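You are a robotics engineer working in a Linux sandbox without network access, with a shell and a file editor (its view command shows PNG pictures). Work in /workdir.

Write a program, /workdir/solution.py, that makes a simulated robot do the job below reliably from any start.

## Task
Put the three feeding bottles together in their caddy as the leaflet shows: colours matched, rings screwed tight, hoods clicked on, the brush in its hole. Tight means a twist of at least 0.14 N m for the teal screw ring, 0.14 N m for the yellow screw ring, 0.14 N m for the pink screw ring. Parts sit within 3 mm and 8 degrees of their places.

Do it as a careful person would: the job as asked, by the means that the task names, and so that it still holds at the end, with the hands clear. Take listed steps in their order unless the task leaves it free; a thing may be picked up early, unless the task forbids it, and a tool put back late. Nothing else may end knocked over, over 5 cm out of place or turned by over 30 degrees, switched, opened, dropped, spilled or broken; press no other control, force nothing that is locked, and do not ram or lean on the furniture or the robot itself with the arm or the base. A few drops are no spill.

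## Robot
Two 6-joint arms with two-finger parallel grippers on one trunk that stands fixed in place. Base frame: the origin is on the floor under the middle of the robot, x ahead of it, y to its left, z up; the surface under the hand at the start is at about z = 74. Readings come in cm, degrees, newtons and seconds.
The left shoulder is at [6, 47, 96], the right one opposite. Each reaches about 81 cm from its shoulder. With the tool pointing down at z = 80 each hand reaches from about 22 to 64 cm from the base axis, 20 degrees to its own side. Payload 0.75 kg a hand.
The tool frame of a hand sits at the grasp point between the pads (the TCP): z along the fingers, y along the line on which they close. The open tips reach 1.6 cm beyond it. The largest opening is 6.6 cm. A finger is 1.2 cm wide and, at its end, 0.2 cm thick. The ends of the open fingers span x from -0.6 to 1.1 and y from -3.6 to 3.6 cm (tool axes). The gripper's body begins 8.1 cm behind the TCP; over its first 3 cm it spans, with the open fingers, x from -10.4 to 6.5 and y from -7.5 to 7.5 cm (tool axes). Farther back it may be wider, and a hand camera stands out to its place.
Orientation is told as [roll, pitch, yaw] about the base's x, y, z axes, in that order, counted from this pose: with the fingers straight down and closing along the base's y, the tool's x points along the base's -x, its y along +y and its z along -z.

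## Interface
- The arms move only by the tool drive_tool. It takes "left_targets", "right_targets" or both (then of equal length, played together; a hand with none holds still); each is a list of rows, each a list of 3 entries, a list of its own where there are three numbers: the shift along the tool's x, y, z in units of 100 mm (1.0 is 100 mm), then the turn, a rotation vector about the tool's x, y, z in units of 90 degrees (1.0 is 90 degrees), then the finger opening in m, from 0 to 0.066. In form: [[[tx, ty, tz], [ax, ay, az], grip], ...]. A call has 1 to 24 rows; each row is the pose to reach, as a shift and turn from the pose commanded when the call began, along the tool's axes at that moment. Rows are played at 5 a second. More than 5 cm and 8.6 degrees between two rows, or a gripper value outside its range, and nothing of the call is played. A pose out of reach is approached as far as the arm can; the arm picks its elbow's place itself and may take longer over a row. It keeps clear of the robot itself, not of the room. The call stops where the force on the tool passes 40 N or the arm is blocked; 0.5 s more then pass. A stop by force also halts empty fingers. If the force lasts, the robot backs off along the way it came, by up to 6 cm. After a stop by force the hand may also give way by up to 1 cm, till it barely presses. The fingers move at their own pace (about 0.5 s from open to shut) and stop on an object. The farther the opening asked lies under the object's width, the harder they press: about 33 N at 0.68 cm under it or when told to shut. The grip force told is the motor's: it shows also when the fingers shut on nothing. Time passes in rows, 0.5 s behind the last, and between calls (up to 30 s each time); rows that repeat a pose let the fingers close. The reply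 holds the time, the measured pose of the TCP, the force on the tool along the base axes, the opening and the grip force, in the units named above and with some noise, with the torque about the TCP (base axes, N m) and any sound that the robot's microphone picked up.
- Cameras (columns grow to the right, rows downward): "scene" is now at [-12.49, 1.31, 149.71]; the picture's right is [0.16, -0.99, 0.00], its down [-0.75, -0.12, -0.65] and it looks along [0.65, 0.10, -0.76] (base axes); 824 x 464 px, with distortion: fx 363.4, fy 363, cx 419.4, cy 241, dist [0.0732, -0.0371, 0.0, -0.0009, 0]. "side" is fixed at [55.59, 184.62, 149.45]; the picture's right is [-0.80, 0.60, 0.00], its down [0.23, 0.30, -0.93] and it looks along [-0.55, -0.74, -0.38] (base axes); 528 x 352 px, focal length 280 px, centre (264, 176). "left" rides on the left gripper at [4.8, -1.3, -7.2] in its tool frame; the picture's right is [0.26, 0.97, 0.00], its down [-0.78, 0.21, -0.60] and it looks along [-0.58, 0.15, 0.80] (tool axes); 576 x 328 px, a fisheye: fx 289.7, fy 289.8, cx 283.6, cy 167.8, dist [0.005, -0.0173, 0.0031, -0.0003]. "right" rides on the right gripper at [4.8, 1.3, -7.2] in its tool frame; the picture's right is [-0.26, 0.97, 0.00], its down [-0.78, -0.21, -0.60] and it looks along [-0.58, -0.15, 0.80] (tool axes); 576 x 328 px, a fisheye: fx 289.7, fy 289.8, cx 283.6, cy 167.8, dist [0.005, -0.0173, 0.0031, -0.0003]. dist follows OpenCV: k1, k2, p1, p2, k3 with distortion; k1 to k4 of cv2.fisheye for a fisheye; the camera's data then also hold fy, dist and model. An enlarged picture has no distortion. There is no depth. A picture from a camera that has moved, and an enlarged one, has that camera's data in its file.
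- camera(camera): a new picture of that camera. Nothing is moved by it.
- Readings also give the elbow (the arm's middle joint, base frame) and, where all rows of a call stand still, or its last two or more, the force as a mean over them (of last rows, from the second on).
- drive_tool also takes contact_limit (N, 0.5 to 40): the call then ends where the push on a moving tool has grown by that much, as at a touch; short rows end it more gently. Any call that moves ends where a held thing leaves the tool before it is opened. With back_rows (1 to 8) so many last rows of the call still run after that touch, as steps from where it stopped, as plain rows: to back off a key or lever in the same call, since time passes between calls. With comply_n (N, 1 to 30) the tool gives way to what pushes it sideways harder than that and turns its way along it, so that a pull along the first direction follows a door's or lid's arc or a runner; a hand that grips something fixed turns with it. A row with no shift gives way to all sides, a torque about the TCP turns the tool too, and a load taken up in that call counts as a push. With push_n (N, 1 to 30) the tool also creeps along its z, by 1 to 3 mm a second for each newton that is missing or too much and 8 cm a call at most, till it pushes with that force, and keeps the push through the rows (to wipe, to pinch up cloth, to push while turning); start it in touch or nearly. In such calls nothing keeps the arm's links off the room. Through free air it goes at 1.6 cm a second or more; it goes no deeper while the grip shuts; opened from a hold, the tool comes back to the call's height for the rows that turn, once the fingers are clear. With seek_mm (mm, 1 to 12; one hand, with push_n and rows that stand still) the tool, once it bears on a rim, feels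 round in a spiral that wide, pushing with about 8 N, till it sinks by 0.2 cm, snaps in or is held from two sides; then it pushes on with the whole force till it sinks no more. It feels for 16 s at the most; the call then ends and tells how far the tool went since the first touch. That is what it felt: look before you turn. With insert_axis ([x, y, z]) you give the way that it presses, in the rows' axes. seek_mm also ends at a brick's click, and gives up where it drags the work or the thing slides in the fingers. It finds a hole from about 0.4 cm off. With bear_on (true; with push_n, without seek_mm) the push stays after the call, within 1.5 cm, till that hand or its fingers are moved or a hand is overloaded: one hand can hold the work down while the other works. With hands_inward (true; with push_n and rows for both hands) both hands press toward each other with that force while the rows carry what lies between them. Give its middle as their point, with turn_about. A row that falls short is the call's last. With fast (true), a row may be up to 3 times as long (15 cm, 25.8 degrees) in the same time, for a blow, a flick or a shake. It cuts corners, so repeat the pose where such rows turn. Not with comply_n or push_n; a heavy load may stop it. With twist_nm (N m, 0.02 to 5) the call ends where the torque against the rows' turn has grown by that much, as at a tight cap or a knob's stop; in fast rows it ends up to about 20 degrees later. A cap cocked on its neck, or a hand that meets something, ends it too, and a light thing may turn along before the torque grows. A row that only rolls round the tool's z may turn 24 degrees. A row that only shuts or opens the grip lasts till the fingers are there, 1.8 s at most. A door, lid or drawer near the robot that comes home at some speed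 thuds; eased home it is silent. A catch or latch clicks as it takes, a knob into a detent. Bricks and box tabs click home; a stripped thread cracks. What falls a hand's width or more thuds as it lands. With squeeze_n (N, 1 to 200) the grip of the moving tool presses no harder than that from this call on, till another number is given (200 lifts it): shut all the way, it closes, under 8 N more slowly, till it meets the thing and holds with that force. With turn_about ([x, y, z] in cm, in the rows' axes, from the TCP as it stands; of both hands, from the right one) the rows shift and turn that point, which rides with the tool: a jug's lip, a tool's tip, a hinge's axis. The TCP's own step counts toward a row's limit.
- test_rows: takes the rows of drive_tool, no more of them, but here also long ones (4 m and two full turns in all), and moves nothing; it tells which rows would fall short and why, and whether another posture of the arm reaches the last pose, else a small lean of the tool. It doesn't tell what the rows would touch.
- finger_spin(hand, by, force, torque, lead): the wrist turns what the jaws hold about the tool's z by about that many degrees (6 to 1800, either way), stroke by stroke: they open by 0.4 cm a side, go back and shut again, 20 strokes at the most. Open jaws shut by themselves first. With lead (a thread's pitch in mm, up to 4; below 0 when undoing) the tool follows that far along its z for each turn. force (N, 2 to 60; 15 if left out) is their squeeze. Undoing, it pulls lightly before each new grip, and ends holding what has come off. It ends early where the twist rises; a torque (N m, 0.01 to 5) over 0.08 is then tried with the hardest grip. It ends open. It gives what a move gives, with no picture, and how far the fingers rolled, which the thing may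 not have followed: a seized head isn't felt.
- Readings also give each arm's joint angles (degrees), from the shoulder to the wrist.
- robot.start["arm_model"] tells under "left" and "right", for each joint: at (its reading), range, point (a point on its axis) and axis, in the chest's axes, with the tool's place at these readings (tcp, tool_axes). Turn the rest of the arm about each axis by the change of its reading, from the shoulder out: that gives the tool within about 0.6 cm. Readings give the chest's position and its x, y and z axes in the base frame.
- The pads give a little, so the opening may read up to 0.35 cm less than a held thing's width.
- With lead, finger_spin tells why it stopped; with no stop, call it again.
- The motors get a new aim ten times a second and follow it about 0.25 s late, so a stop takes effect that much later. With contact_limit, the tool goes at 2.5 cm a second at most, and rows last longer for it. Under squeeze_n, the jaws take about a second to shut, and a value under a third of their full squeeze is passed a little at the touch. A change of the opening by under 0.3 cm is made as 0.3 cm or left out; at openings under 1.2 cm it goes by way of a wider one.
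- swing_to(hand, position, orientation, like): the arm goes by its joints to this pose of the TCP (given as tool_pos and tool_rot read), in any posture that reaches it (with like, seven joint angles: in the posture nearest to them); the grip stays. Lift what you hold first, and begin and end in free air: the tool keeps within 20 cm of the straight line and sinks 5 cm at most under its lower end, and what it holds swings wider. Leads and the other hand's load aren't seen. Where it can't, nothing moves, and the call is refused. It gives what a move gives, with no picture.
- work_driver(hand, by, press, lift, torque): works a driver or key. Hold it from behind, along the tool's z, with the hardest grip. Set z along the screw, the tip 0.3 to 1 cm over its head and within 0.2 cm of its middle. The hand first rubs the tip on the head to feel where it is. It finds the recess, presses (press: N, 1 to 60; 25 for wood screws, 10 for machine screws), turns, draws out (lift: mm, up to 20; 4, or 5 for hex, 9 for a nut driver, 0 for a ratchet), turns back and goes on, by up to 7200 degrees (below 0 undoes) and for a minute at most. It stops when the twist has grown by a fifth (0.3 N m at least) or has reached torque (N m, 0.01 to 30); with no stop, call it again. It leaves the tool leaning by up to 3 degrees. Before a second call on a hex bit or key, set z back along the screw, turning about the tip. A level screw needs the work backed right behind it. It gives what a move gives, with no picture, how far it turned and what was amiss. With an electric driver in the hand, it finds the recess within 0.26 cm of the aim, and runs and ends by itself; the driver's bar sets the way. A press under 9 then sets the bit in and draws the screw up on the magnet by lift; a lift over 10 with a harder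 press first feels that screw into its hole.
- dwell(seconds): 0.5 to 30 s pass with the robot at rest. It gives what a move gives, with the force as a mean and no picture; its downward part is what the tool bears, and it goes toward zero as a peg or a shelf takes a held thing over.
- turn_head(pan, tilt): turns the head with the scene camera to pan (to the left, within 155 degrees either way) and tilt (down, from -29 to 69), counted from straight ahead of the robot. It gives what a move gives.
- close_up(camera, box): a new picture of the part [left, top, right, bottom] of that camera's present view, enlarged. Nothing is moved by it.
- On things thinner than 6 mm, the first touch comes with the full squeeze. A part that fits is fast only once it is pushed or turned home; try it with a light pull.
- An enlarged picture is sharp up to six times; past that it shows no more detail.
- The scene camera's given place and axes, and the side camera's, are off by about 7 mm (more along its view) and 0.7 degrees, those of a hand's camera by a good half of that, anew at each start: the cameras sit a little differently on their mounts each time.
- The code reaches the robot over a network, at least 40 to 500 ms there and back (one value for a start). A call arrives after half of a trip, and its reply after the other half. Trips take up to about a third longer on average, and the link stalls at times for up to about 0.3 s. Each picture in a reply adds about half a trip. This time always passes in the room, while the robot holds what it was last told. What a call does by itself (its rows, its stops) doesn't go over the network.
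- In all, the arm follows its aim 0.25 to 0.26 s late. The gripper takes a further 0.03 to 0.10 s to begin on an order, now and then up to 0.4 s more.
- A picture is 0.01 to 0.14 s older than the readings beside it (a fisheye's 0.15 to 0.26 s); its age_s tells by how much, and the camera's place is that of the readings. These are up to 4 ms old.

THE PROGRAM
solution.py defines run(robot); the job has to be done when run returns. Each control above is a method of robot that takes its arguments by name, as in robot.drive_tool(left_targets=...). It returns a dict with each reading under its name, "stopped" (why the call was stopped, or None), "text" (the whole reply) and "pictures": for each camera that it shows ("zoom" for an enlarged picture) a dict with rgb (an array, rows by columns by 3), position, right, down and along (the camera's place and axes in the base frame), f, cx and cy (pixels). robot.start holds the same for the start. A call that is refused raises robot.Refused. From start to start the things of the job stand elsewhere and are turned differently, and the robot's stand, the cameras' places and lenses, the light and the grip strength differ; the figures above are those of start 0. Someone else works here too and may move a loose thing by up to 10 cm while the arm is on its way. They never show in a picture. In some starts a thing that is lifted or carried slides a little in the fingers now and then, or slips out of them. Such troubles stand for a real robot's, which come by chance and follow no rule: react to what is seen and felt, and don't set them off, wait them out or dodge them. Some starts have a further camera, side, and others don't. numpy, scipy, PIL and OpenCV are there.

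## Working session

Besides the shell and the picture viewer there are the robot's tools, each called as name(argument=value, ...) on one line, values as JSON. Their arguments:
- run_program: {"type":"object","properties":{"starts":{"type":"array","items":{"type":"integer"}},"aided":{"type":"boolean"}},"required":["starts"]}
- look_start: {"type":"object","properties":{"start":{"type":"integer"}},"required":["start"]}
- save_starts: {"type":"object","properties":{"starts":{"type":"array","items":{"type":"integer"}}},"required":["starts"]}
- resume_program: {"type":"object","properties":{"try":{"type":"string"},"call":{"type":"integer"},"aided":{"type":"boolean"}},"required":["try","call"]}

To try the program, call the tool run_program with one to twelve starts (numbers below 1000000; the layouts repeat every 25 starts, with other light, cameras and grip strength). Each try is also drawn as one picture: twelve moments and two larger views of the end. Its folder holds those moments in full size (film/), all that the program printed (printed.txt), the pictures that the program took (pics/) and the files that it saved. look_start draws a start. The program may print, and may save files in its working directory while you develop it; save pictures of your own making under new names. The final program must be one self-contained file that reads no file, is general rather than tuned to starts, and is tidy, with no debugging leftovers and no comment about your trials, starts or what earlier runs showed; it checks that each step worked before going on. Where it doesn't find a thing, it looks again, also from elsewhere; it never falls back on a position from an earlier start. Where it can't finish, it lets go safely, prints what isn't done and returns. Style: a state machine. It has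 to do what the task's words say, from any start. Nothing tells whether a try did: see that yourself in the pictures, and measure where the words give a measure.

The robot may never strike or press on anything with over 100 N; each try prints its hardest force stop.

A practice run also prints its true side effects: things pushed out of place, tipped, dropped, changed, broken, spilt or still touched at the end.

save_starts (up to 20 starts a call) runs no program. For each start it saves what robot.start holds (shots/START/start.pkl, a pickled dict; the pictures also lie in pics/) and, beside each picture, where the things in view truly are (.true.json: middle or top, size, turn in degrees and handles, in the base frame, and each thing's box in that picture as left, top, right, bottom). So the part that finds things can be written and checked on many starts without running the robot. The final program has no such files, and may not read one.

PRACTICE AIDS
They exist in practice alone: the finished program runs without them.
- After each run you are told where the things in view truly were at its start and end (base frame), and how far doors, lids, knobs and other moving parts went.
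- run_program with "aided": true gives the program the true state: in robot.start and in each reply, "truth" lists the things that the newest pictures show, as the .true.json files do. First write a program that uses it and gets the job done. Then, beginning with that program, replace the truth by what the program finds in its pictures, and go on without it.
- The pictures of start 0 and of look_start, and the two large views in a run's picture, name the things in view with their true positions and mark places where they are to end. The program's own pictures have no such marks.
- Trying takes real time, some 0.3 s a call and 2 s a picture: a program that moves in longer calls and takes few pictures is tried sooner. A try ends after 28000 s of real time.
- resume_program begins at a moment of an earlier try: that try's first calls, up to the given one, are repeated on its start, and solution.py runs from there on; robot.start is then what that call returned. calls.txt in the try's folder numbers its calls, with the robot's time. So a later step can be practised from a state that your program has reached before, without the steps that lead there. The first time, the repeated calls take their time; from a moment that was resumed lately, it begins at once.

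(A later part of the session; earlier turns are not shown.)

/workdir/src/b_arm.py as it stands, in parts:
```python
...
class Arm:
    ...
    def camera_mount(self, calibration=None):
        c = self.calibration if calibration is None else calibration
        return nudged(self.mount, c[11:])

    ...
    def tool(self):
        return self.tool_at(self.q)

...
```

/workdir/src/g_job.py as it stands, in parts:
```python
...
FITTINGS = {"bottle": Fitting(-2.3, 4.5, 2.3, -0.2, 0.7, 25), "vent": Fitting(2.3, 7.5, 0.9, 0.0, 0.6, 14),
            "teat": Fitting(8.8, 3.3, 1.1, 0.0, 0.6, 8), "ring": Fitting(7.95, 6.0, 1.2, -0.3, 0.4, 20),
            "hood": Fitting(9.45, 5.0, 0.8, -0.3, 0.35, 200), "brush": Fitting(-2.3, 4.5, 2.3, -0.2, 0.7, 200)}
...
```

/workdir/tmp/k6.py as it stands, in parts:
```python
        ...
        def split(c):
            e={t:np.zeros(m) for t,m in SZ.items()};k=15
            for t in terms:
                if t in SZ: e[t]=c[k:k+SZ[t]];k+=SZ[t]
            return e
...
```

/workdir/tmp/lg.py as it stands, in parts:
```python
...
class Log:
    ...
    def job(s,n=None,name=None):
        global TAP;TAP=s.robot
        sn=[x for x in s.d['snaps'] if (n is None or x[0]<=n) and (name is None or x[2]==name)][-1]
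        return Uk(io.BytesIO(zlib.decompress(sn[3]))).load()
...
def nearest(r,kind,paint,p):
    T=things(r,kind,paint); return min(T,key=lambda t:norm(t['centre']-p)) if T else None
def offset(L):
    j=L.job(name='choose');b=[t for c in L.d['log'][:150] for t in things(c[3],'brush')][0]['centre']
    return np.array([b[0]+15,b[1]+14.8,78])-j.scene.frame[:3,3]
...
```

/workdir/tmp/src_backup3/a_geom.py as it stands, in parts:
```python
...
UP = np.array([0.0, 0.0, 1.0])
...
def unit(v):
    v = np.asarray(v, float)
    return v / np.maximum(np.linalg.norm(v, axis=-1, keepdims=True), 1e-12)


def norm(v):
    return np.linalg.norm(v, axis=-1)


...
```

run_program(starts=[29,30,31,32,33,34,35,36,37,38,39,40], aided=true)

```text
start 29: the program ran to its end; ended at 1267 s after 686 calls; force stops 0; side effects: none; picture: runs/020_start29/film.png
truly, at the start (base frame, cm): teal feeding bottle middle [45.6, 38.0, 80.4], turned 2.0 degrees; vent tube middle [36.7, 42.8, 77.7], turned 151.0 degrees; bottle teat middle [30.1, -0.7, 76.6], turned 108.0 degrees; yellow feeding bottle middle [74.5, 30.0, 76.6], turned -95.0 degrees; vent tube middle [45.6, 31.1, 76.3], turned -84.0 degrees; bottle teat middle [42.9, 13.3, 77.0], turned 162.0 degrees; pink feeding bottle middle [32.2, 29.9, 80.4], turned -14.0 degrees; vent tube middle [62.8, 13.6, 76.3], turned 151.0 degrees; bottle teat middle [32.6, -21.1, 77.0], turned 9.0 degrees; teat brush middle [38.5, -8.0, 80.9], turned -90.0 degrees; teal screw ring middle [66.4, -29.3, 75.9], turned 172.0 degrees; teal teat hood middle [39.0, -34.3, 76.1], turned 39.0 degrees; yellow screw ring middle [34.0, -14.4, 76.3], turned -90.0 degrees; yellow teat hood middle [48.9, -31.2, 77.1], turned 101.0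 degrees; pink screw ring middle [40.3, -2.1, 76.3], turned -76.0 degrees; pink teat hood middle [65.3, -21.2, 76.9], turned 170.0 degrees
truly, at the end (base frame, cm): teal feeding bottle middle [53.6, 15.2, 81.1], turned -173.0 degrees; vent tube middle [53.6, -1.7, 84.0], turned -28.0 degrees; bottle teat middle [53.6, 6.8, 88.8], turned -108.0 degrees; yellow feeding bottle middle [53.5, 6.7, 81.1], turned -1.0 degrees; vent tube middle [53.5, 15.3, 84.0], turned 41.0 degrees; bottle teat middle [42.8, 19.4, 76.2], turned 69.0 degrees; pink feeding bottle middle [53.6, -1.7, 81.1], turned -131.0 degrees; vent tube middle [53.5, 6.8, 84.0], turned 131.0 degrees; bottle teat middle [53.6, -1.7, 88.8], turned 166.0 degrees; teat brush middle [38.5, -8.0, 80.9], turned -90.0 degrees; teal screw ring middle [66.4, -29.3, 75.9], turned 172.0 degrees; teal teat hood middle [39.0, -34.3, 76.1], turned 39.0 degrees; yellow screw ring middle [34.0, -14.4, 76.3], turned -90.0 degrees; yellow teat hood middle [48.9, -31.2, 77.1], turned 101.0 degrees; pink screw ring middle [40.3, -2.1, 76.3], turned -76.0 degrees; pink teat hood middle [65.4, -21.2, 76.9], turned 169.0 degrees
Setback: the caddy is not where it was
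Setback: the purple vent is not in the hand
Setback: the tan teat does not sit in its place
Not done: tan teat, teal ring, yellow ring, pink ring, teal hood, yellow hood, pink hood, orange brush
calls 686 time 1266 cpu 99 views 176

start 30: the program ran to its end; ended at 1426 s after 801 calls; force stops 0; side effects: none; picture: runs/020_start30/film.png
truly, at the start (base frame, cm): teal feeding bottle middle [51.1, 18.9, 80.4], turned 141.0 degrees; vent tube middle [30.6, 1.2, 75.7], turned 100.0 degrees; bottle teat middle [40.9, -0.5, 77.0], turned -13.0 degrees; yellow feeding bottle middle [72.4, 35.6, 76.7], turned -67.0 degrees; vent tube middle [30.2, 22.7, 77.7], turned -34.0 degrees; bottle teat middle [46.1, -34.2, 77.0], turned 2.0 degrees; pink feeding bottle middle [42.4, 7.9, 80.4], turned 39.0 degrees; vent tube middle [58.3, 30.9, 75.8], turned -21.0 degrees; bottle teat middle [31.6, -26.5, 77.0], turned 134.0 degrees; teat brush middle [38.5, -18.0, 80.9], turned -90.0 degrees; teal screw ring middle [55.8, -26.5, 76.3], turned 47.0 degrees; teal teat hood middle [41.3, -44.7, 76.1], turned 114.0 degrees; yellow screw ring middle [38.6, -34.0, 76.3], turned 11.0 degrees; yellow teat hood middle [29.2, -11.4, 76.5], turned 68.0 degrees; pink screw ring middle [54.7, -45.0, 75.3], turned -63.0 degrees; pink teat hood middle [68.3, -36.9, 76.1], turned -90.0 degrees
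truly, at the end (base frame, cm): teal feeding bottle middle [53.6, 5.2, 81.1], turned -139.0 degrees; vent tube middle [53.5, -3.1, 84.0], turned -169.0 degrees; bottle teat middle [53.6, -3.1, 88.8], turned -21.0 degrees; yellow feeding bottle middle [53.5, -3.1, 81.1], turned -156.0 degrees; vent tube middle [53.6, 5.2, 84.0], turned 118.0 degrees; bottle teat middle [54.6, -22.4, 76.2], turned -90.0 degrees; pink feeding bottle middle [53.7, -11.6, 81.1], turned 20.0 degrees; vent tube middle [53.6, -11.7, 84.0], turned 2.0 degrees; bottle teat middle [53.6, -11.7, 88.8], turned 148.0 degrees; teat brush middle [38.5, -18.0, 80.9], turned -90.0 degrees; teal screw ring middle [55.8, -26.5, 76.3], turned 47.0 degrees; teal teat hood middle [41.3, -44.7, 76.1], turned 114.0 degrees; yellow screw ring middle [38.6, -34.0, 76.3], turned 11.0 degrees; yellow teat hood middle [29.2, -11.4, 76.5], turned 68.0 degrees; pink screw ring middle [54.7, -45.0, 75.3], turned -63.0 degrees; pink teat hood middle [68.3, -36.9, 76.1], turned -90.0 degrees
Setback: the left arm was stopped: stopped in row 21 (left hand): the held thing left the tool; the commanded pose is now the measured one
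Setback: the right arm was stopped: stopped in row 3 (right hand): the held thing left the tool; the commanded pose is now the measured one
Setback: the tan teat does not sit in its place
Setback: the tan teat is not in the hand
Setback: the right arm was stopped: stopped in row 2 (right hand): the held thing left the tool; the commanded pose is now the measured one
Not done: tan teat, teal ring, yellow ring, pink ring, teal hood, yellow hood, pink hood, orange brush
calls 801 time 1426 cpu 124 views 203

start 31: the program ran to its end; ended at 1337 s after 730 calls; force stops 0; side effects: none; picture: runs/020_start31/film.png
truly, at the start (base frame, cm): teal feeding bottle middle [48.0, 31.0, 80.4], turned -90.0 degrees; vent tube middle [35.6, 18.6, 76.3], turned -121.0 degrees; bottle teat middle [34.0, 5.9, 77.0], turned 153.0 degrees; yellow feeding bottle middle [61.1, 30.1, 80.4], turned -45.0 degrees; vent tube middle [43.7, 7.3, 76.3], turned 100.0 degrees; bottle teat middle [43.0, 19.3, 77.0], turned -90.0 degrees; pink feeding bottle middle [55.6, 40.8, 79.4], turned -40.0 degrees; vent tube middle [62.8, 10.6, 76.3], turned 164.0 degrees; bottle teat middle [34.7, -2.8, 77.0], turned -180.0 degrees; teat brush middle [38.5, -13.0, 80.9], turned -90.0 degrees; teal screw ring middle [63.5, -17.0, 76.3], turned 87.0 degrees; teal teat hood middle [31.7, -36.0, 76.7], turned -67.0 degrees; yellow screw ring middle [30.6, -21.9, 76.1], turned 164.0 degrees; yellow teat hood middle [45.7, -39.3, 76.1], turned 21.0 degrees; pink screw ring middle [40.8, -22.6, 76.3], turned 101.0 degrees; pink teat hood middle [59.2, -24.8, 77.1], turned 67.0 degrees
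truly, at the end (base frame, cm): teal feeding bottle middle [53.6, 10.3, 81.1], turned 112.0 degrees; vent tube middle [53.7, 10.3, 84.0], turned -31.0 degrees; bottle teat middle [44.1, -7.4, 76.2], turned -58.0 degrees; yellow feeding bottle middle [53.6, 1.8, 81.1], turned -88.0 degrees; vent tube middle [53.7, -6.6, 84.0], turned 29.0 degrees; bottle teat middle [53.7, 10.3, 88.8], turned 142.0 degrees; pink feeding bottle middle [53.7, -6.7, 81.1], turned 11.0 degrees; vent tube middle [53.6, 1.8, 84.0], turned -165.0 degrees; bottle teat middle [46.1, -11.3, 76.2], turned -98.0 degrees; teat brush middle [38.5, -13.0, 80.9], turned -90.0 degrees; teal screw ring middle [63.5, -17.0, 76.3], turned 87.0 degrees; teal teat hood middle [31.7, -36.0, 76.7], turned -67.0 degrees; yellow screw ring middle [30.6, -21.9, 76.1], turned 164.0 degrees; yellow teat hood middle [45.7, -39.3, 76.1], turned 21.0 degrees; pink screw ring middle [40.8, -22.6, 76.3], turned 101.0 degrees; pink teat hood middle [59.2, -24.8, 77.1], turned 67.0 degrees
Setback: the tan teat does not sit in its place
Setback: there is no room for the right hand at the tan teat
Setback: the tan teat does not sit in its place
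Not done: tan teat, tan teat, teal ring, yellow ring, pink ring, teal hood, yellow hood, pink hood, orange brush
calls 730 time 1337 cpu 134 views 181

start 32: the program ran to its end; ended at 2376 s after 1315 calls; force stops 0; side effects: none; picture: runs/020_start32/film.png
truly, at the start (base frame, cm): teal feeding bottle middle [53.3, 39.9, 79.4], turned 130.0 degrees; vent tube middle [37.8, 28.0, 76.3], turned 150.0 degrees; bottle teat middle [37.8, -5.1, 77.0], turned 152.0 degrees; yellow feeding bottle middle [67.4, 29.6, 79.4], turned -109.0 degrees; vent tube middle [32.1, 14.5, 76.3], turned 170.0 degrees; bottle teat middle [30.1, 3.4, 76.6], turned 48.0 degrees; pink feeding bottle middle [37.4, 45.1, 76.6], turned 175.0 degrees; vent tube middle [55.1, 20.8, 76.3], turned -148.0 degrees; bottle teat middle [47.2, -30.9, 77.0], turned 156.0 degrees; teat brush middle [38.5, -13.0, 80.9], turned -90.0 degrees; teal screw ring middle [60.2, -21.5, 76.3], turned -73.0 degrees; teal teat hood middle [38.9, -41.2, 76.1], turned -178.0 degrees; yellow screw ring middle [33.6, -29.5, 76.3], turned -154.0 degrees; yellow teat hood middle [47.2, -41.9, 76.1], turned 105.0 degrees; pink screw ring middle [32.6, -15.5, 76.3], turned 75.0 degrees; pink teat hood middle [61.7, -34.1, 77.1], turned -10.0 degrees
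truly, at the end (base frame, cm): teal feeding bottle middle [53.6, 10.4, 81.1], turned 169.0 degrees; vent tube middle [53.5, -6.6, 84.0], turned -36.0 degrees; bottle teat middle [53.6, 2.0, 88.8], turned 151.0 degrees; yellow feeding bottle middle [53.6, 1.9, 81.1], turned -172.0 degrees; vent tube middle [53.6, 10.5, 84.0], turned -101.0 degrees; bottle teat middle [53.6, 10.4, 88.8], turned 108.0 degrees; pink feeding bottle middle [53.6, -6.6, 81.1], turned 9.0 degrees; vent tube middle [53.6, 2.0, 84.0], turned 74.0 degrees; bottle teat middle [53.5, -6.6, 88.8], turned -54.0 degrees; teat brush middle [53.5, -13.3, 81.6], turned 32.0 degrees; teal screw ring middle [53.6, 10.4, 86.7], turned -82.0 degrees; teal teat hood middle [53.6, 10.4, 89.4], turned 163.0 degrees; yellow screw ring middle [53.6, 1.9, 86.7], turned 0.0 degrees; yellow teat hood middle [53.6, 1.9, 89.4], turned -15.0 degrees; pink screw ring middle [53.6, -6.6, 86.7], turned -37.0 degrees; pink teat hood middle [53.6, -6.6, 89.4], turned 16.0 degrees
Setback: there is no room for the left hand at the pink bottle
Setback: the caddy is not where it was
Setback: the left arm was stopped: stopped in row 4 (left hand): the held thing left the tool; the commanded pose is now the measured one
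Setback: the right arm was stopped: stopped in row 4 (right hand): the held thing left the tool; the commanded pose is now the measured one
Setback: there is no room for the left hand at the tan teat
Setback: there is no room for the left hand at the tan teat
Setback: the tan teat is not where it was
Setback: the pink ring does not go into its place
The three bottles and the brush are in the caddy.
calls 1315 time 2376 cpu 165 views 240

start 33: the program ran to its end; ended at 1077 s after 600 calls; force stops 0; side effects: none; picture: runs/020_start33/film.png
truly, at the start (base frame, cm): teal feeding bottle middle [42.6, 38.2, 79.4], turned 54.0 degrees; vent tube middle [30.4, 12.0, 75.7], turned 126.0 degrees; bottle teat middle [41.8, 23.9, 77.0], turned -50.0 degrees; yellow feeding bottle middle [71.7, 25.6, 76.6], turned -90.0 degrees; vent tube middle [44.1, 0.4, 76.3], turned 175.0 degrees; bottle teat middle [44.1, -9.6, 77.0], turned 53.0 degrees; pink feeding bottle middle [33.1, 35.2, 80.4], turned 87.0 degrees; vent tube middle [66.1, 33.3, 77.7], turned 154.0 degrees; bottle teat middle [43.9, 9.3, 77.0], turned 72.0 degrees; teat brush middle [38.5, -13.0, 80.9], turned -90.0 degrees; teal screw ring middle [57.4, -22.7, 76.3], turned -11.0 degrees; teal teat hood middle [30.3, -26.2, 76.8], turned -71.0 degrees; yellow screw ring middle [30.6, 1.9, 76.1], turned -38.0 degrees; yellow teat hood middle [43.9, -32.9, 77.1], turned -5.0 degrees; pink screw ring middle [31.6, -34.2, 76.3], turned -86.0 degrees; pink teat hood middle [67.0, -28.5, 76.6], turned 3.0 degrees
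truly, at the end (base frame, cm): teal feeding bottle middle [53.6, 10.3, 81.1], turned -175.0 degrees; vent tube middle [16.2, 6.6, 7.9], turned 4.0 degrees; bottle teat middle [41.8, 23.9, 77.0], turned -50.0 degrees; yellow feeding bottle middle [53.5, 1.7, 81.1], turned 30.0 degrees; vent tube middle [53.5, 1.7, 84.0], turned 130.0 degrees; bottle teat middle [44.1, -9.6, 77.0], turned 53.0 degrees; pink feeding bottle middle [53.7, -6.6, 81.1], turned -60.0 degrees; vent tube middle [53.6, 10.3, 84.0], turned 130.0 degrees; bottle teat middle [43.9, 9.3, 77.0], turned 72.0 degrees; teat brush middle [38.5, -13.0, 80.9], turned -90.0 degrees; teal screw ring middle [57.4, -22.7, 76.3], turned -11.0 degrees; teal teat hood middle [30.3, -26.2, 76.8], turned -71.0 degrees; yellow screw ring middle [30.6, 1.9, 76.1], turned -38.0 degrees; yellow teat hood middle [43.9, -32.9, 77.1], turned -5.0 degrees; pink screw ring middle [31.6, -34.2, 76.3], turned -86.0 degrees; pink teat hood middle [67.0, -28.5, 76.6], turned 3.0 degrees
Setback: the purple vent is not in the hand
Not done: purple vent, tan teat, tan teat, tan teat, teal ring, yellow ring, pink ring, teal hood, yellow hood, pink hood, orange brush
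calls 600 time 1077 cpu 81 views 163

start 34: the program ran to its end; ended at 1988 s after 1004 calls; force stops 0; side effects: none; picture: runs/020_start34/film.png
truly, at the start (base frame, cm): teal feeding bottle middle [49.2, 38.5, 79.4], turned 180.0 degrees; vent tube middle [40.2, 4.0, 76.3], turned 165.0 degrees; bottle teat middle [43.2, 11.9, 77.0], turned 3.0 degrees; yellow feeding bottle middle [62.0, 24.5, 80.4], turned -161.0 degrees; vent tube middle [43.7, 30.4, 76.3], turned 131.0 degrees; bottle teat middle [30.2, 25.1, 76.6], turned -90.0 degrees; pink feeding bottle middle [34.6, 43.5, 76.6], turned -3.0 degrees; vent tube middle [68.1, 32.8, 77.7], turned -98.0 degrees; bottle teat middle [43.8, -2.5, 77.0], turned -42.0 degrees; teat brush middle [38.5, -13.0, 80.9], turned -90.0 degrees; teal screw ring middle [62.7, -6.9, 76.3], turned 135.0 degrees; teal teat hood middle [51.7, -34.5, 77.1], turned -126.0 degrees; yellow screw ring middle [34.4, -40.1, 75.3], turned -102.0 degrees; yellow teat hood middle [43.0, -41.2, 76.1], turned 147.0 degrees; pink screw ring middle [35.9, -6.9, 76.3], turned -166.0 degrees; pink teat hood middle [63.1, -34.6, 77.1], turned -88.0 degrees
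truly, at the end (base frame, cm): teal feeding bottle middle [53.5, 10.4, 81.1], turned -2.0 degrees; vent tube middle [53.5, -6.8, 84.0], turned 82.0 degrees; bottle teat middle [53.5, 10.3, 88.8], turned 15.0 degrees; yellow feeding bottle middle [53.6, 1.8, 81.1], turned 151.0 degrees; vent tube middle [53.6, 1.8, 84.0], turned 40.0 degrees; bottle teat middle [45.3, 2.3, 76.2], turned 87.0 degrees; pink feeding bottle middle [53.5, -6.7, 81.1], turned 154.0 degrees; vent tube middle [53.5, 10.3, 84.0], turned -121.0 degrees; bottle teat middle [53.5, -6.8, 88.8], turned -56.0 degrees; teat brush middle [38.5, -13.0, 80.9], turned -90.0 degrees; teal screw ring middle [36.6, 15.9, 76.3], turned 118.0 degrees; teal teat hood middle [51.7, -34.5, 77.1], turned -126.0 degrees; yellow screw ring middle [34.4, -40.1, 75.3], turned -102.0 degrees; yellow teat hood middle [43.0, -41.2, 76.1], turned 147.0 degrees; pink screw ring middle [35.9, -6.9, 76.3], turned -166.0 degrees; pink teat hood middle [63.1, -34.6, 77.1], turned -87.0 degrees
Setback: the fingers missed the teal ring
Setback: the tan teat is not in the hand
Setback: the tan teat is not in the hand
Setback: the tan teat is not in the hand
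Setback: the tan teat is not in the hand
Setback: the tan teat is not in the hand
Setback: the tan teat is not in the hand
Setback: the tan teat is not in the hand
Setback: the tan teat is not in the hand
Setback: the tan teat does not sit in its place
Not done: tan teat, teal ring, yellow ring, pink ring, teal hood, yellow hood, pink hood, orange brush
calls 1004 time 1988 cpu 175 views 250

start 35: the program ran to its end; ended at 1824 s after 907 calls; force stops 0; side effects: none; picture: runs/020_start35/film.png
truly, at the start (base frame, cm): teal feeding bottle middle [43.2, 19.9, 80.4], turned -44.0 degrees; vent tube middle [33.1, -5.7, 75.7], turned -86.0 degrees; bottle teat middle [44.1, -9.6, 77.0], turned -9.0 degrees; yellow feeding bottle middle [58.2, 45.0, 76.7], turned -4.0 degrees; vent tube middle [48.9, 38.1, 77.7], turned -46.0 degrees; bottle teat middle [38.8, -26.0, 77.0], turned -171.0 degrees; pink feeding bottle middle [32.9, 33.1, 80.4], turned 115.0 degrees; vent tube middle [62.0, -1.1, 76.3], turned 35.0 degrees; bottle teat middle [30.0, 13.6, 76.6], turned 16.0 degrees; teat brush middle [38.5, -13.0, 80.9], turned -90.0 degrees; teal screw ring middle [66.3, -33.0, 75.9], turned -135.0 degrees; teal teat hood middle [45.0, -40.4, 76.1], turned -5.0 degrees; yellow screw ring middle [35.2, -39.8, 75.3], turned 32.0 degrees; yellow teat hood middle [29.3, -22.5, 76.6], turned -44.0 degrees; pink screw ring middle [55.3, -40.2, 75.3], turned -151.0 degrees; pink teat hood middle [57.3, -28.2, 77.1], turned 6.0 degrees
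truly, at the end (base frame, cm): teal feeding bottle middle [53.6, 10.2, 81.1], turned 85.0 degrees; vent tube middle [53.5, -6.7, 84.0], turned 74.0 degrees; bottle teat middle [44.2, 17.5, 76.2], turned 106.0 degrees; yellow feeding bottle middle [53.5, 1.8, 81.1], turned -131.0 degrees; vent tube middle [53.6, 10.2, 84.0], turned -79.0 degrees; bottle teat middle [44.6, -10.2, 76.2], turned -80.0 degrees; pink feeding bottle middle [53.5, -6.7, 81.1], turned -129.0 degrees; vent tube middle [53.6, 1.8, 84.0], turned 72.0 degrees; bottle teat middle [44.4, 13.9, 76.2], turned 44.0 degrees; teat brush middle [38.5, -13.0, 80.9], turned -90.0 degrees; teal screw ring middle [66.3, -33.0, 75.9], turned -135.0 degrees; teal teat hood middle [45.0, -40.4, 76.1], turned -5.0 degrees; yellow screw ring middle [35.2, -39.8, 75.3], turned 32.0 degrees; yellow teat hood middle [29.3, -22.5, 76.5], turned -44.0 degrees; pink screw ring middle [55.3, -40.2, 75.3], turned -151.0 degrees; pink teat hood middle [57.3, -28.2, 77.1], turned 6.0 degrees
Setback: there is no room for the right hand at the purple vent
Setback: the right arm was stopped: stopped in row 4 (right hand): the held thing left the tool; the commanded pose is now the measured one
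Setback: there is no room for the right hand at the tan teat
Setback: the left arm was stopped: stopped in row 1 (left hand): the held thing left the tool; the commanded pose is now the measured one
Setback: the tan teat sits askew in the hand
Setback: there is no room for the left hand at the tan teat
Setback: there is no room for the left hand at the tan teat
Setback: there is no room for the left hand at the tan teat
Setback: the tan teat does not sit in its place
Setback: the left arm was stopped: stopped in row 1 (left hand): the held thing left the tool; the commanded pose is now the measured one
Setback: the tan teat does not sit in its place
Not done: tan teat, tan teat, tan teat, teal ring, yellow ring, pink ring, teal hood, yellow hood, pink hood, orange brush
calls 907 time 1824 cpu 179 views 218

start 36: the program ran to its end; ended at 1482 s after 687 calls; force stops 0; side effects: none; picture: runs/020_start36/film.png
truly, at the start (base frame, cm): teal feeding bottle middle [53.7, 44.8, 76.7], turned -175.0 degrees; vent tube middle [35.8, 28.6, 77.7], turned 83.0 degrees; bottle teat middle [43.1, 31.7, 77.0], turned -141.0 degrees; yellow feeding bottle middle [67.3, 28.2, 80.4], turned 88.0 degrees; vent tube middle [46.5, 12.8, 76.3], turned -169.0 degrees; bottle teat middle [54.2, -19.2, 77.0], turned -6.0 degrees; pink feeding bottle middle [44.9, 40.6, 79.4], turned -49.0 degrees; vent tube middle [68.1, 14.6, 76.3], turned -25.0 degrees; bottle teat middle [47.2, -1.3, 77.0], turned 5.0 degrees; teat brush middle [43.5, -13.0, 80.9], turned -90.0 degrees; teal screw ring middle [72.2, -34.8, 75.3], turned -167.0 degrees; teal teat hood middle [45.8, -30.5, 77.1], turned 115.0 degrees; yellow screw ring middle [50.2, -39.2, 75.3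], turned 18.0 degrees; yellow teat hood middle [36.0, -37.1, 76.6], turned 158.0 degrees; pink screw ring middle [37.4, -14.4, 76.3], turned -150.0 degrees; pink teat hood middle [68.8, -19.0, 77.1], turned 87.0 degrees
truly, at the end (base frame, cm): teal feeding bottle middle [58.5, 10.4, 81.1], turned 60.0 degrees; vent tube middle [58.5, 10.3, 84.0], turned -118.0 degrees; bottle teat middle [58.4, 10.3, 88.8], turned -1.0 degrees; yellow feeding bottle middle [58.6, 1.8, 81.1], turned 117.0 degrees; vent tube middle [58.5, -6.6, 84.0], turned 7.0 degrees; bottle teat middle [50.3, -15.7, 76.2], turned 101.0 degrees; pink feeding bottle middle [58.6, -6.6, 81.1], turned 145.0 degrees; vent tube middle [58.6, 1.9, 84.0], turned -18.0 degrees; bottle teat middle [49.6, -1.8, 76.2], turned 25.0 degrees; teat brush middle [43.5, -13.0, 80.9], turned -90.0 degrees; teal screw ring middle [72.2, -34.8, 75.3], turned -167.0 degrees; teal teat hood middle [45.8, -30.5, 77.1], turned 115.0 degrees; yellow screw ring middle [50.2, -39.2, 75.3], turned 18.0 degrees; yellow teat hood middle [35.9, -37.1, 76.6], turned 158.0 degrees; pink screw ring middle [37.4, -14.4, 76.3], turned -150.0 degrees; pink teat hood middle [68.8, -19.0, 77.1], turned 87.0 degrees
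Setback: the tan teat does not sit in its place
Setback: the left arm was stopped: stopped in row 4 (left hand): the held thing left the tool; the commanded pose is now the measured one
Setback: the tan teat does not sit in its place
Not done: tan teat, tan teat, teal ring, yellow ring, pink ring, teal hood, yellow hood, pink hood, orange brush
calls 687 time 1482 cpu 122 views 177

start 37: the program ran to its end; ended at 2159 s after 1163 calls; force stops 0; side effects: none; picture: runs/020_start37/film.png
truly, at the start (base frame, cm): teal feeding bottle middle [50.4, 28.9, 80.4], turned 25.0 degrees; vent tube middle [35.2, 35.9, 77.7], turned 74.0 degrees; bottle teat middle [42.4, 13.8, 77.0], turned -94.0 degrees; yellow feeding bottle middle [61.9, 26.1, 80.4], turned 72.0 degrees; vent tube middle [34.1, 19.6, 76.3], turned 52.0 degrees; bottle teat middle [30.0, 2.5, 76.6], turned -67.0 degrees; pink feeding bottle middle [37.9, 3.7, 80.4], turned 92.0 degrees; vent tube middle [64.5, 4.3, 75.8], turned -98.0 degrees; bottle teat middle [37.5, 29.8, 77.0], turned 86.0 degrees; teat brush middle [38.5, -13.0, 80.9], turned -90.0 degrees; teal screw ring middle [62.7, -24.2, 76.3], turned -117.0 degrees; teal teat hood middle [41.9, -41.6, 76.1], turned 98.0 degrees; yellow screw ring middle [37.9, -18.5, 76.3], turned 167.0 degrees; yellow teat hood middle [39.7, -33.8, 77.1], turned 159.0 degrees; pink screw ring middle [56.7, -39.6, 75.3], turned 59.0 degrees; pink teat hood middle [67.6, -32.2, 76.1], turned 80.0 degrees
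truly, at the end (base frame, cm): teal feeding bottle middle [53.7, 10.3, 81.1], turned 74.0 degrees; vent tube middle [53.7, 10.4, 84.0], turned 98.0 degrees; bottle teat middle [53.7, 10.4, 88.8], turned 99.0 degrees; yellow feeding bottle middle [53.7, 2.0, 81.1], turned -125.0 degrees; vent tube middle [53.7, 2.0, 84.0], turned -29.0 degrees; bottle teat middle [53.8, 2.0, 88.8], turned -78.0 degrees; pink feeding bottle middle [53.6, -6.5, 81.1], turned 168.0 degrees; vent tube middle [53.6, -6.5, 84.0], turned 100.0 degrees; bottle teat middle [53.6, -6.5, 88.8], turned -49.0 degrees; teat brush middle [53.4, -13.2, 81.6], turned -135.0 degrees; teal screw ring middle [53.7, 10.3, 86.7], turned 44.0 degrees; teal teat hood middle [53.7, 10.3, 89.4], turned 10.0 degrees; yellow screw ring middle [53.7, 2.0, 86.7], turned -74.0 degrees; yellow teat hood middle [53.7, 2.0, 89.4], turned 40.0 degrees; pink screw ring middle [53.6, -6.5, 86.7], turned 69.0 degrees; pink teat hood middle [53.6, -6.5, 89.4], turned 103.0 degrees
Setback: the tan teat is not in the hand
The three bottles and the brush are in the caddy.
calls 1163 time 2159 cpu 135 views 209

start 38: the program ran to its end; ended at 2462 s after 1383 calls; force stops 0; side effects: none; picture: runs/020_start38/film.png
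truly, at the start (base frame, cm): teal feeding bottle middle [48.3, 30.4, 79.4], turned 96.0 degrees; vent tube middle [35.7, 26.9, 77.7], turned -104.0 degrees; bottle teat middle [48.2, 10.0, 77.0], turned 1.0 degrees; yellow feeding bottle middle [64.0, 25.1, 80.4], turned 160.0 degrees; vent tube middle [36.3, 3.7, 75.7], turned -149.0 degrees; bottle teat middle [46.9, -7.7, 77.0], turned -146.0 degrees; pink feeding bottle middle [45.6, 18.6, 80.4], turned 104.0 degrees; vent tube middle [63.4, 14.6, 76.3], turned 77.0 degrees; bottle teat middle [36.6, -8.8, 77.0], turned 43.0 degrees; teat brush middle [43.5, -23.0, 80.9], turned -90.0 degrees; teal screw ring middle [68.9, -42.7, 76.3], turned 34.0 degrees; teal teat hood middle [35.4, -17.2, 76.8], turned -113.0 degrees; yellow screw ring middle [42.9, -36.1, 76.3], turned 56.0 degrees; yellow teat hood middle [39.3, -49.0, 76.6], turned -100.0 degrees; pink screw ring middle [52.3, -39.3, 76.3], turned -113.0 degrees; pink teat hood middle [67.5, -23.5, 77.1], turned -140.0 degrees
truly, at the end (base frame, cm): teal feeding bottle middle [58.6, 0.4, 81.1], turned 99.0 degrees; vent tube middle [58.6, 0.5, 84.0], turned -35.0 degrees; bottle teat middle [58.6, 0.5, 88.8], turned 24.0 degrees; yellow feeding bottle middle [58.5, -8.1, 81.1], turned 102.0 degrees; vent tube middle [58.5, -8.1, 84.0], turned -9.0 degrees; bottle teat middle [58.5, -8.1, 88.8], turned 178.0 degrees; pink feeding bottle middle [58.5, -16.7, 81.1], turned -78.0 degrees; vent tube middle [58.5, -16.7, 84.0], turned 25.0 degrees; bottle teat middle [58.6, -16.7, 88.8], turned -152.0 degrees; teat brush middle [58.6, -23.3, 81.6], turned 48.0 degrees; teal screw ring middle [58.6, 0.4, 86.7], turned -137.0 degrees; teal teat hood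 middle [58.6, 0.4, 89.4], turned 69.0 degrees; yellow screw ring middle [58.5, -8.1, 86.7], turned -80.0 degrees; yellow teat hood middle [58.5, -8.1, 89.4], turned 58.0 degrees; pink screw ring middle [58.5, -16.7, 86.7], turned 101.0 degrees; pink teat hood middle [58.5, -16.7, 89.4], turned -136.0 degrees
Setback: the right arm was stopped: stopped in row 3 (right hand): the held thing left the tool; the commanded pose is now the measured one
Setback: the left arm was stopped: stopped in row 4 (left hand): the held thing left the tool; the commanded pose is now the measured one
Setback: the tan teat is not where it was
Setback: the tan teat does not sit in its place
Setback: the tan teat is not in the hand
The three bottles and the brush are in the caddy.
calls 1383 time 2462 cpu 182 views 248

start 39: the program ran to its end; ended at 1444 s after 784 calls; force stops 0; side effects: none; picture: runs/020_start39/film.png
truly, at the start (base frame, cm): teal feeding bottle middle [48.3, 48.6, 79.4], turned -76.0 degrees; vent tube middle [43.8, 24.1, 76.3], turned 165.0 degrees; bottle teat middle [30.3, 30.3, 76.6], turned 151.0 degrees; yellow feeding bottle middle [71.9, 39.7, 76.7], turned -91.0 degrees; vent tube middle [30.2, 23.2, 77.7], turned 28.0 degrees; bottle teat middle [49.7, 38.4, 77.0], turned 95.0 degrees; pink feeding bottle middle [33.8, 39.3, 80.4], turned -25.0 degrees; vent tube middle [60.8, 29.9, 76.3], turned 142.0 degrees; bottle teat middle [29.8, -0.8, 76.5], turned 106.0 degrees; teat brush middle [38.5, -3.0, 80.9], turned -90.0 degrees; teal screw ring middle [59.5, -18.9, 76.3], turned -158.0 degrees; teal teat hood middle [56.0, -30.1, 76.1], turned 169.0 degrees; yellow screw ring middle [32.0, -19.3, 76.3], turned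 180.0 degrees; yellow teat hood middle [43.2, -14.1, 77.1], turned 86.0 degrees; pink screw ring middle [45.6, -31.9, 75.3], turned 16.0 degrees; pink teat hood middle [68.1, -17.4, 76.1], turned -151.0 degrees
truly, at the end (base frame, cm): teal feeding bottle middle [53.6, 20.3, 81.1], turned 54.0 degrees; vent tube middle [53.5, 11.7, 84.0], turned 109.0 degrees; bottle teat middle [45.6, 21.0, 76.2], turned 143.0 degrees; yellow feeding bottle middle [53.6, 11.7, 81.1], turned -83.0 degrees; vent tube middle [53.6, 20.3, 84.0], turned -156.0 degrees; bottle teat middle [44.7, 24.6, 76.2], turned 37.0 degrees; pink feeding bottle middle [53.5, 3.3, 81.1], turned 157.0 degrees; vent tube middle [53.5, 3.3, 84.0], turned 153.0 degrees; bottle teat middle [53.5, 3.2, 88.8], turned -112.0 degrees; teat brush middle [38.5, -3.0, 80.9], turned -90.0 degrees; teal screw ring middle [59.5, -18.9, 76.3], turned -158.0 degrees; teal teat hood middle [56.0, -30.1, 76.1], turned 169.0 degrees; yellow screw ring middle [32.0, -19.3, 76.3], turned 179.0 degrees; yellow teat hood middle [43.2, -14.1, 77.1], turned 86.0 degrees; pink screw ring middle [45.6, -31.9, 75.3], turned 16.0 degrees; pink teat hood middle [68.1, -17.4, 76.1], turned -151.0 degrees
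Setback: the tan teat does not sit in its place
Setback: the tan teat is not in the hand
Setback: the tan teat does not sit in its place
Not done: tan teat, tan teat, teal ring, yellow ring, pink ring, teal hood, yellow hood, pink hood, orange brush
calls 784 time 1444 cpu 119 views 207

start 40: the program ran to its end; ended at 1505 s after 788 calls; force stops 0; side effects: none; picture: runs/020_start40/film.png
truly, at the start (base frame, cm): teal feeding bottle middle [31.9, 33.8, 80.4], turned 157.0 degrees; vent tube middle [41.3, 21.7, 76.3], turned -35.0 degrees; bottle teat middle [33.3, 22.8, 77.0], turned -116.0 degrees; yellow feeding bottle middle [58.7, 26.9, 80.4], turned 82.0 degrees; vent tube middle [42.2, 37.9, 77.7], turned -46.0 degrees; bottle teat middle [47.4, -25.4, 77.0], turned 166.0 degrees; pink feeding bottle middle [39.8, 9.5, 80.4], turned 38.0 degrees; vent tube middle [67.5, 30.2, 77.7], turned 111.0 degrees; bottle teat middle [29.8, -2.5, 76.5], turned -15.0 degrees; teat brush middle [38.5, -13.0, 80.9], turned -90.0 degrees; teal screw ring middle [62.7, -5.4, 76.3], turned 43.0 degrees; teal teat hood middle [35.5, -36.3, 77.1], turned -57.0 degrees; yellow screw ring middle [39.7, -4.6, 76.3], turned 43.0 degrees; yellow teat hood middle [37.3, -25.1, 77.1], turned 0.0 degrees; pink screw ring middle [30.6, -14.1, 76.1], turned -93.0 degrees; pink teat hood middle [59.3, -35.7, 77.1], turned -54.0 degrees
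truly, at the end (base frame, cm): teal feeding bottle middle [53.7, 10.3, 81.1], turned -72.0 degrees; vent tube middle [53.7, 10.3, 84.0], turned 11.0 degrees; bottle teat middle [53.7, 10.3, 88.8], turned -94.0 degrees; yellow feeding bottle middle [53.5, 1.8, 81.1], turned 69.0 degrees; vent tube middle [53.5, 1.8, 84.0], turned -169.0 degrees; bottle teat middle [53.6, -6.6, 88.8], turned -54.0 degrees; pink feeding bottle middle [53.6, -6.7, 81.1], turned 21.0 degrees; vent tube middle [53.6, -6.7, 84.0], turned 98.0 degrees; bottle teat middle [44.7, 6.7, 76.2], turned -100.0 degrees; teat brush middle [38.5, -13.0, 80.9], turned -90.0 degrees; teal screw ring middle [36.8, 1.7, 76.3], turned 149.0 degrees; teal teat hood middle [35.5, -36.3, 77.1], turned -57.0 degrees; yellow screw ring middle [39.7, -4.6, 76.3], turned 43.0 degrees; yellow teat hood middle [37.3, -25.1, 77.1], turned 0.0 degrees; pink screw ring middle [30.6, -14.1, 76.1], turned -93.0 degrees; pink teat hood middle [59.3, -35.7, 77.1], turned -54.0 degrees
Setback: the left arm was stopped: stopped in row 3 (left hand): the held thing left the tool; the commanded pose is now the measured one
Setback: there is no room for the left hand at the purple vent
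Setback: the tan teat is not in the hand
Setback: the left arm was stopped: stopped in row 6 (left hand): the held thing left the tool; the commanded pose is now the measured one
Setback: there is no room for the right hand at the tan teat
Setback: the tan teat sits askew in the hand
Setback: the tan teat does not sit in its place
Not done: tan teat, teal ring, yellow ring, pink ring, teal hood, yellow hood, pink hood, orange brush
calls 788 time 1504 cpu 111 views 196
```

```bash
cd /workdir/tmp && export OMP_NUM_THREADS=1 OPENBLAS_NUM_THREADS=1 && cat > t33.py <<'E'
from lg import *
# one line per pick of a kind
run,kind=sys.argv[1],sys.argv[2]
for st in sys.argv[3:]:
    L=Log(run,st);off=offset(L);out='';on=False
    for line in L.d['notes']:
        n=int(line[1:].split()[0]);w=line.split('] ',1)[1]
        if w.startswith('move '):
            if on: print(out)
            ww=w.split();on=ww[2]==kind;out=f'{st}:{n} {ww[3][0]}{ww[4]}{"r" if ww[5]!="0" else ""} w{ww[6]} h{ww[8][0]}';paint=ww[1]
        if not on: continue
        if w.startswith(('gripped','in hand','peck','line up','in place','SETBACK')):
            j=L.job(n-1);p=j.part
        if w.startswith('gripped'):
            t=nearest(L.calls[n-1][3],kind,paint,p.middle+off);out+=f' t{t["tilt"] if t else "?"} g{w.split()[1]}'
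        if w.startswith('in hand'):
            mv=np.array(re.findall(r'moved \[([-\d\. ]+)\]',w)[0].split(),float);out+=f' H{norm(mv):.1f}/{float(w.split("] ")[-1].split()[0]):.0f}/{w.split("share ")[1][1:4]}'
        if w.startswith('peck'):
            h=float(w.split()[1]);lag=float(w.split()[5])
            if h>0 or FITTINGS[p.kind].entry<=1:
                r=L.calls[n-1][3];seat=j.place[:3,3]+off
                t=nearest(r,p.kind,p.paint,seat+5*UP);b=nearest(r,'bottle',None,seat) if p.kind not in('bottle','brush') else None
                c=np.array(b['centre']) if b else seat
                ah=unit((j.place[:3,3]-(j.arm.tool@j.arm.camera_mount())[:3,3])*[1,1,0])
                if t: e=t['centre']-c;out+=f' [{e@ah:.2f} {e@np.cross(UP,ah):.2f} t{t["tilt"]}]'
            out+=f' {lag:.1f}'
        if w.startswith('in place') and p.kind==kind and 'STATE review' not in out: out+=' P'+'/'.join(w.split('across ')[1].split()[0:5:2])
        if w.startswith('STATE review') or w.startswith('STATE screw'): print(out);on=False
        if w.startswith('SETBACK'): out+=' !'+('left' if 'left the tool' in w else ' '.join(w.split()[4:7]))
    if on: print(out)
E
python3 t33.py 20 teat 29 30 31 32 33 34 35 36 37 38 39 40 | cut -c1-260
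```

```text
29:447 r25 w2.96 h2 t0 g2.75 H0.1/1/.80 H0.0/0/.83 [-0.14 -0.01 t1] 0.4 0.2 P0.04/0.6/0.79
29:481 l25 w2.96 h1 t22 g2.74 H0.1/0/.83 H0.0/0/.79 [0.05 0.13 t2] -0.2 0.1 P0.03/0.6/0.77
29:517 l35 w1.15 h0 t0 g0.95 H2.0/11/.55 H0.0/0/.54 [-1.01 -0.12 t11] -0.1 -0.1 P0.00/0.0/0.00 P0.17/0.9/0.02 !does not sit
30:472 r35 w1.15 h2 t0 g1.36 !left
30:508 r25 w1.15 h2 t0 g0.94 H2.1/16/.65 H0.0/1/.64 [-0.63 0.23 t17] 0.2 0.2 P0.00/0.0/0.00 P0.00/0.0/0.00 !does not sit
30:562 r35 w1.15 h2 t0 g0.91 H2.6/22/.18 !is not in
30:590 r25 w1.15 h2 t0 g0.84 !left
30:617 r15 w1.15 h2 t0 g1.01 H0.3/4/.42 H0.1/1/.45 [-0.17 -0.37 t5] 0.2 0.1 P0.11/0.6/0.85
30:651 r25 w2.96 h1 t0 g2.8 H0.1/1/.82 H0.0/0/.90 [-0.11 -0.30 t0] 0.1 0.1 P0.18/0.6/0.85
31:438 l25 w2.96 h0 t0 g2.71 H0.1/2/.89 H0.0/1/.87 [0.02 -0.22 t1] 0.1 0.4 P0.12/0.5/0.83
31:475 r35 w1.15 h2 t0 g1.01 H1.9/12/.51 H0.2/3/.55 [-1.00 0.46 t12] -0.3 -0.1 P0.00/0.0/0.00 P0.00/0.0/0.00 !does not sit
31:529 r35 w1.15 h1 t0 g0.99 H1.7/8/.60 !room for the
31:554 r35 w1.15 h2 t0 g0.95 H0.6/8/.50 H0.5/3/.48 [-0.02 0.22 t7] 0.8 H1.8/9/.55 [-0.82 0.11 t11] 0.0 -0.0 P0.00/0.0/0.00 P0.02/0.1/0.00 !does not sit
32:434 r25 w2.96 h2 t0 g2.75 H0.1/1/.70 H0.0/1/.85 [-0.05 -0.09 t1] 0.1 0.0 P0.09/0.6/0.80
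32:466 l35 w1.15 h1 t22 g1.02 !left
32:493 r35 w1.15 h1 t25 g1.15 !left
32:520 l25 w1.15 h1 t29 g1.06 H1.3/10/.64 !room for the
32:549 l25 w1.15 h0 t0 g1.02 H0.2/4/.48 H0.0/0/.48 [0.17 -0.14 t6] 0.1 0.4 P0.05/0.4/0.83
32:578 l25 w2.96 h1 t0 g2.88 H2.7/2/.73 !room for the !is not where
32:611 l25 w2.96 h1 t0 g2.75 H0.2/1/.84 H0.1/2/.76 [-0.14 0.02 t0] -0.2 0.1 P0.09/0.3/0.84
34:436 l25 w2.96 h0 t0 g2.98 H1.7/3/.02 !is not in
34:471 l15 w2.96 h0 t0 g2.98 H3.3/1/.86 H1.4/5/.04 !is not in
34:512 l15 w2.96 h0 t0 g2.98 H3.4/1/.88 H1.4/5/.04 !is not in
34:554 l15 w2.96 h0 t0 g2.98 H3.3/1/.89 H3.8/22/.04 !is not in
34:594 l15 w2.96 h0 t0 g2.98 H3.2/1/.89 H0.8/4/.05 !is not in
34:636 l15 w2.96 h0 t0 g2.98 H3.3/1/.88 H1.9/12/.04 !is not in
34:678 l15 w2.96 h0 t0 g2.98 H3.4/1/.87 H2.2/12/.05 !is not in
34:719 l15 w2.96 h0 t0 g3.0 H3.4/1/.87 H1.0/4/.03 !is not in
34:760 l15 w2.96 h0 t0 g2.77 H0.1/1/.82 H0.0/0/.72 [0.22 -0.04 t1] -0.0 0.1 P0.06/0.2/0.90
34:794 r25 w2.96 h2 t0 g2.75 H0.1/0/.84 H0.0/0/.85 [-0.04 -0.09 t0] 0.1 0.1 P0.07/0.7/0.87
34:826 l35 w1.15 h1 t23 g1.1 H0.3/7/.44 H0.1/3/.47 [0.04 -0.31 t6] 0.9 H1.5/10/.50 [-0.31 0.18 t13] 0.2 0.5 P0.00/0.0/0.00 P0.00/0.0/0.00 !does not sit
35:437 r35 w1.15 h2 t0 g1.56 !left
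35:469 r25 w1.15 h2 t0 g1.24 H1.4/13/.54 !room for the
35:493 l35 w1.15 h1 t0 g0.85 !left
35:522 r45 w1.15 h1 t0 g1.03 H0.3/8/.49 H0.3/1/.39 !sits askew in
35:556 l25 w1.15 h0 t1 g0.92 H1.4/18/.61 !room for the
35:584 l25 w1.15 h0 t1 g0.87 H1.5/24/.51 !room for the
35:608 l25 w1.15 h0 t0 g0.9 H1.7/16/.69 !room for the
35:637 l25 w1.15 h0 t1 g0.94 H1.6/15/.69 H0.0/1/.60 [-0.65 -0.48 t15] 0.1 0.1 P0.00/0.0/0.00 P0.00/0.0/0.00 !does not sit
35:688 l35 w1.15 h0 t20 g0.94 H1.8/12/.62 H0.0/1/.60 [-0.81 -0.15 t11] 0.1 !left
35:735 r35 w1.15 h2 t0 g0.92 H1.8/13/.57 H0.0/1/.55 [-0.64 0.28 t13] -0.1 0.1 P0.00/0.0/0.00 P0.00/0.0/0.00 !does not sit
36:398 l25 w2.96 h0 t0 g2.64 H0.1/2/.82 H0.0/0/.85 [0.05 -0.09 t1] 0.5 H0.0/2/.88 [0.09 0.05 t1] 0.1 0.1 P0.11/0.3/0.79
36:439 r35 w1.15 h2 t0 g0.99 H1.5/9/.56 H0.1/1/.56 [-0.89 0.05 t10] 0.0 0.2 P0.00/0.0/0.00 P0.00/0.0/0.00 !does not sit
36:489 l35 w1.15 h1 t0 g1.04 !left
36:518 r45 w1.15 h1 t0 g0.7 H1.9/6/.63 H0.2/2/.58 [-1.27 0.27 t7] 0.2 -0.0 P0.00/0.0/0.00 P0.00/0.0/0.00 !does not sit
37:370 l25 w2.96 h0 t0 g2.73 H0.1/0/.87 H0.0/1/.80 [-0.14 0.04 t1] 0.1 0.0 P0.09/0.3/0.76
37:402 l25 w2.96 h1 t20 g2.57 H2.9/2/.69 H3.1/22/.06 !is not in
37:493 l25 w2.96 h1 t20 g2.76 H0.2/2/.77 H0.1/2/.83 [-0.22 -0.02 t2] 0.1 0.1 P0.06/0.3/0.77
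37:528 l45 w1.15 h2 t0 g0.91 H0.3/6/.46 H0.1/0/.48 [0.12 -0.16 t7] 0.2 0.3 P0.06/0.4/0.76
38:497 r25 w2.96 h1 t0 g2.93 H0.1/1/.83 H0.0/1/.78 [0.06 -0.13 t0] 0.1 0.3 P0.08/0.7/0.85
38:531 r45 w1.15 h0 t0 g0.99 !left
38:566 l35 w1.15 h0 t0 g1.47 !left
38:598 r45r w1.15 h0 !is not where
38:624 l45 w1.15 h0 t2 g0.95 H1.4/9/.48 H0.4/3/.52 [-1.01 -0.28 t7] -0.2 0.1 P0.06/0.4/0.02 P0.06/0.3/0.01 !does not sit
38:678 l45 w1.15 h0 t0 g0.94 H1.5/10/.59 H0.0/0/.53 [-0.86 0.01 t8] -0.3 0.0 P0.04/0.6/0.86
38:712 r25 w2.96 h2 t0 g3.0 H1.9/5/.11 !is not in
38:741 r15 w2.96 h2 t31 g2.74 H0.1/1/.82 H0.1/1/.78 [-0.21 -0.08 t2] 0.1 0.2 P0.08/0.1/0.86
39:429 l25 w2.96 h2 t20 g2.7 H0.0/0/.84 H0.0/1/.85 [0.09 0.05 t0] 0.1 0.1 P0.08/0.7/0.81
39:465 l35 w1.15 h0 t0 g0.82 H2.0/9/.61 H0.0/0/.56 [-0.89 -0.17 t10] 0.1 0.1 P0.00/0.0/0.00 P0.00/0.0/0.00 !does not sit
39:519 l35 w1.15 h0 t25 g0.75 H3.1/1/.91 H2.1/12/.04 !is not in
39:613 l35 w1.15 h0 t24 g0.94 H1.5/9/.51 H0.3/4/.60 [-0.98 -0.21 t9] -0.2 -0.0 P0.00/0.0/0.00 P0.17/0.9/0.02 !does not sit
40:430 r25 w2.96 h2 t0 g2.99 H0.6/11/.02 !is not in
40:464 r35 w2.96 h2 t0 g2.78 H0.1/2/.71 H0.0/0/.69 [0.00 0.00 t1] 0.3 0.3 P0.11/0.5/0.77
40:496 l25 w2.96 h0 t0 g2.74 H0.1/1/.84 !left
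40:526 l65r w2.96 h0 t111 g2.74 H0.1/1/.76 H0.0/0/.63 [-0.06 0.08 t1] 0.1 0.1 P0.09/1.1/0.84
40:561 r35 w1.15 h1 t20 g1.21 H1.7/10/.62 !room for the
40:590 r35 w1.15 h1 t1 g0.64 H0.8/10/.32 !sits askew in
40:616 l35 w1.15 h1 t0 g0.98 H1.7/9/.62 H0.0/0/.61 [-0.66 -0.12 t9] 0.1 0.4 P0.00/0.0/0.00 P0.20/0.8/0.01 !does not sit
```

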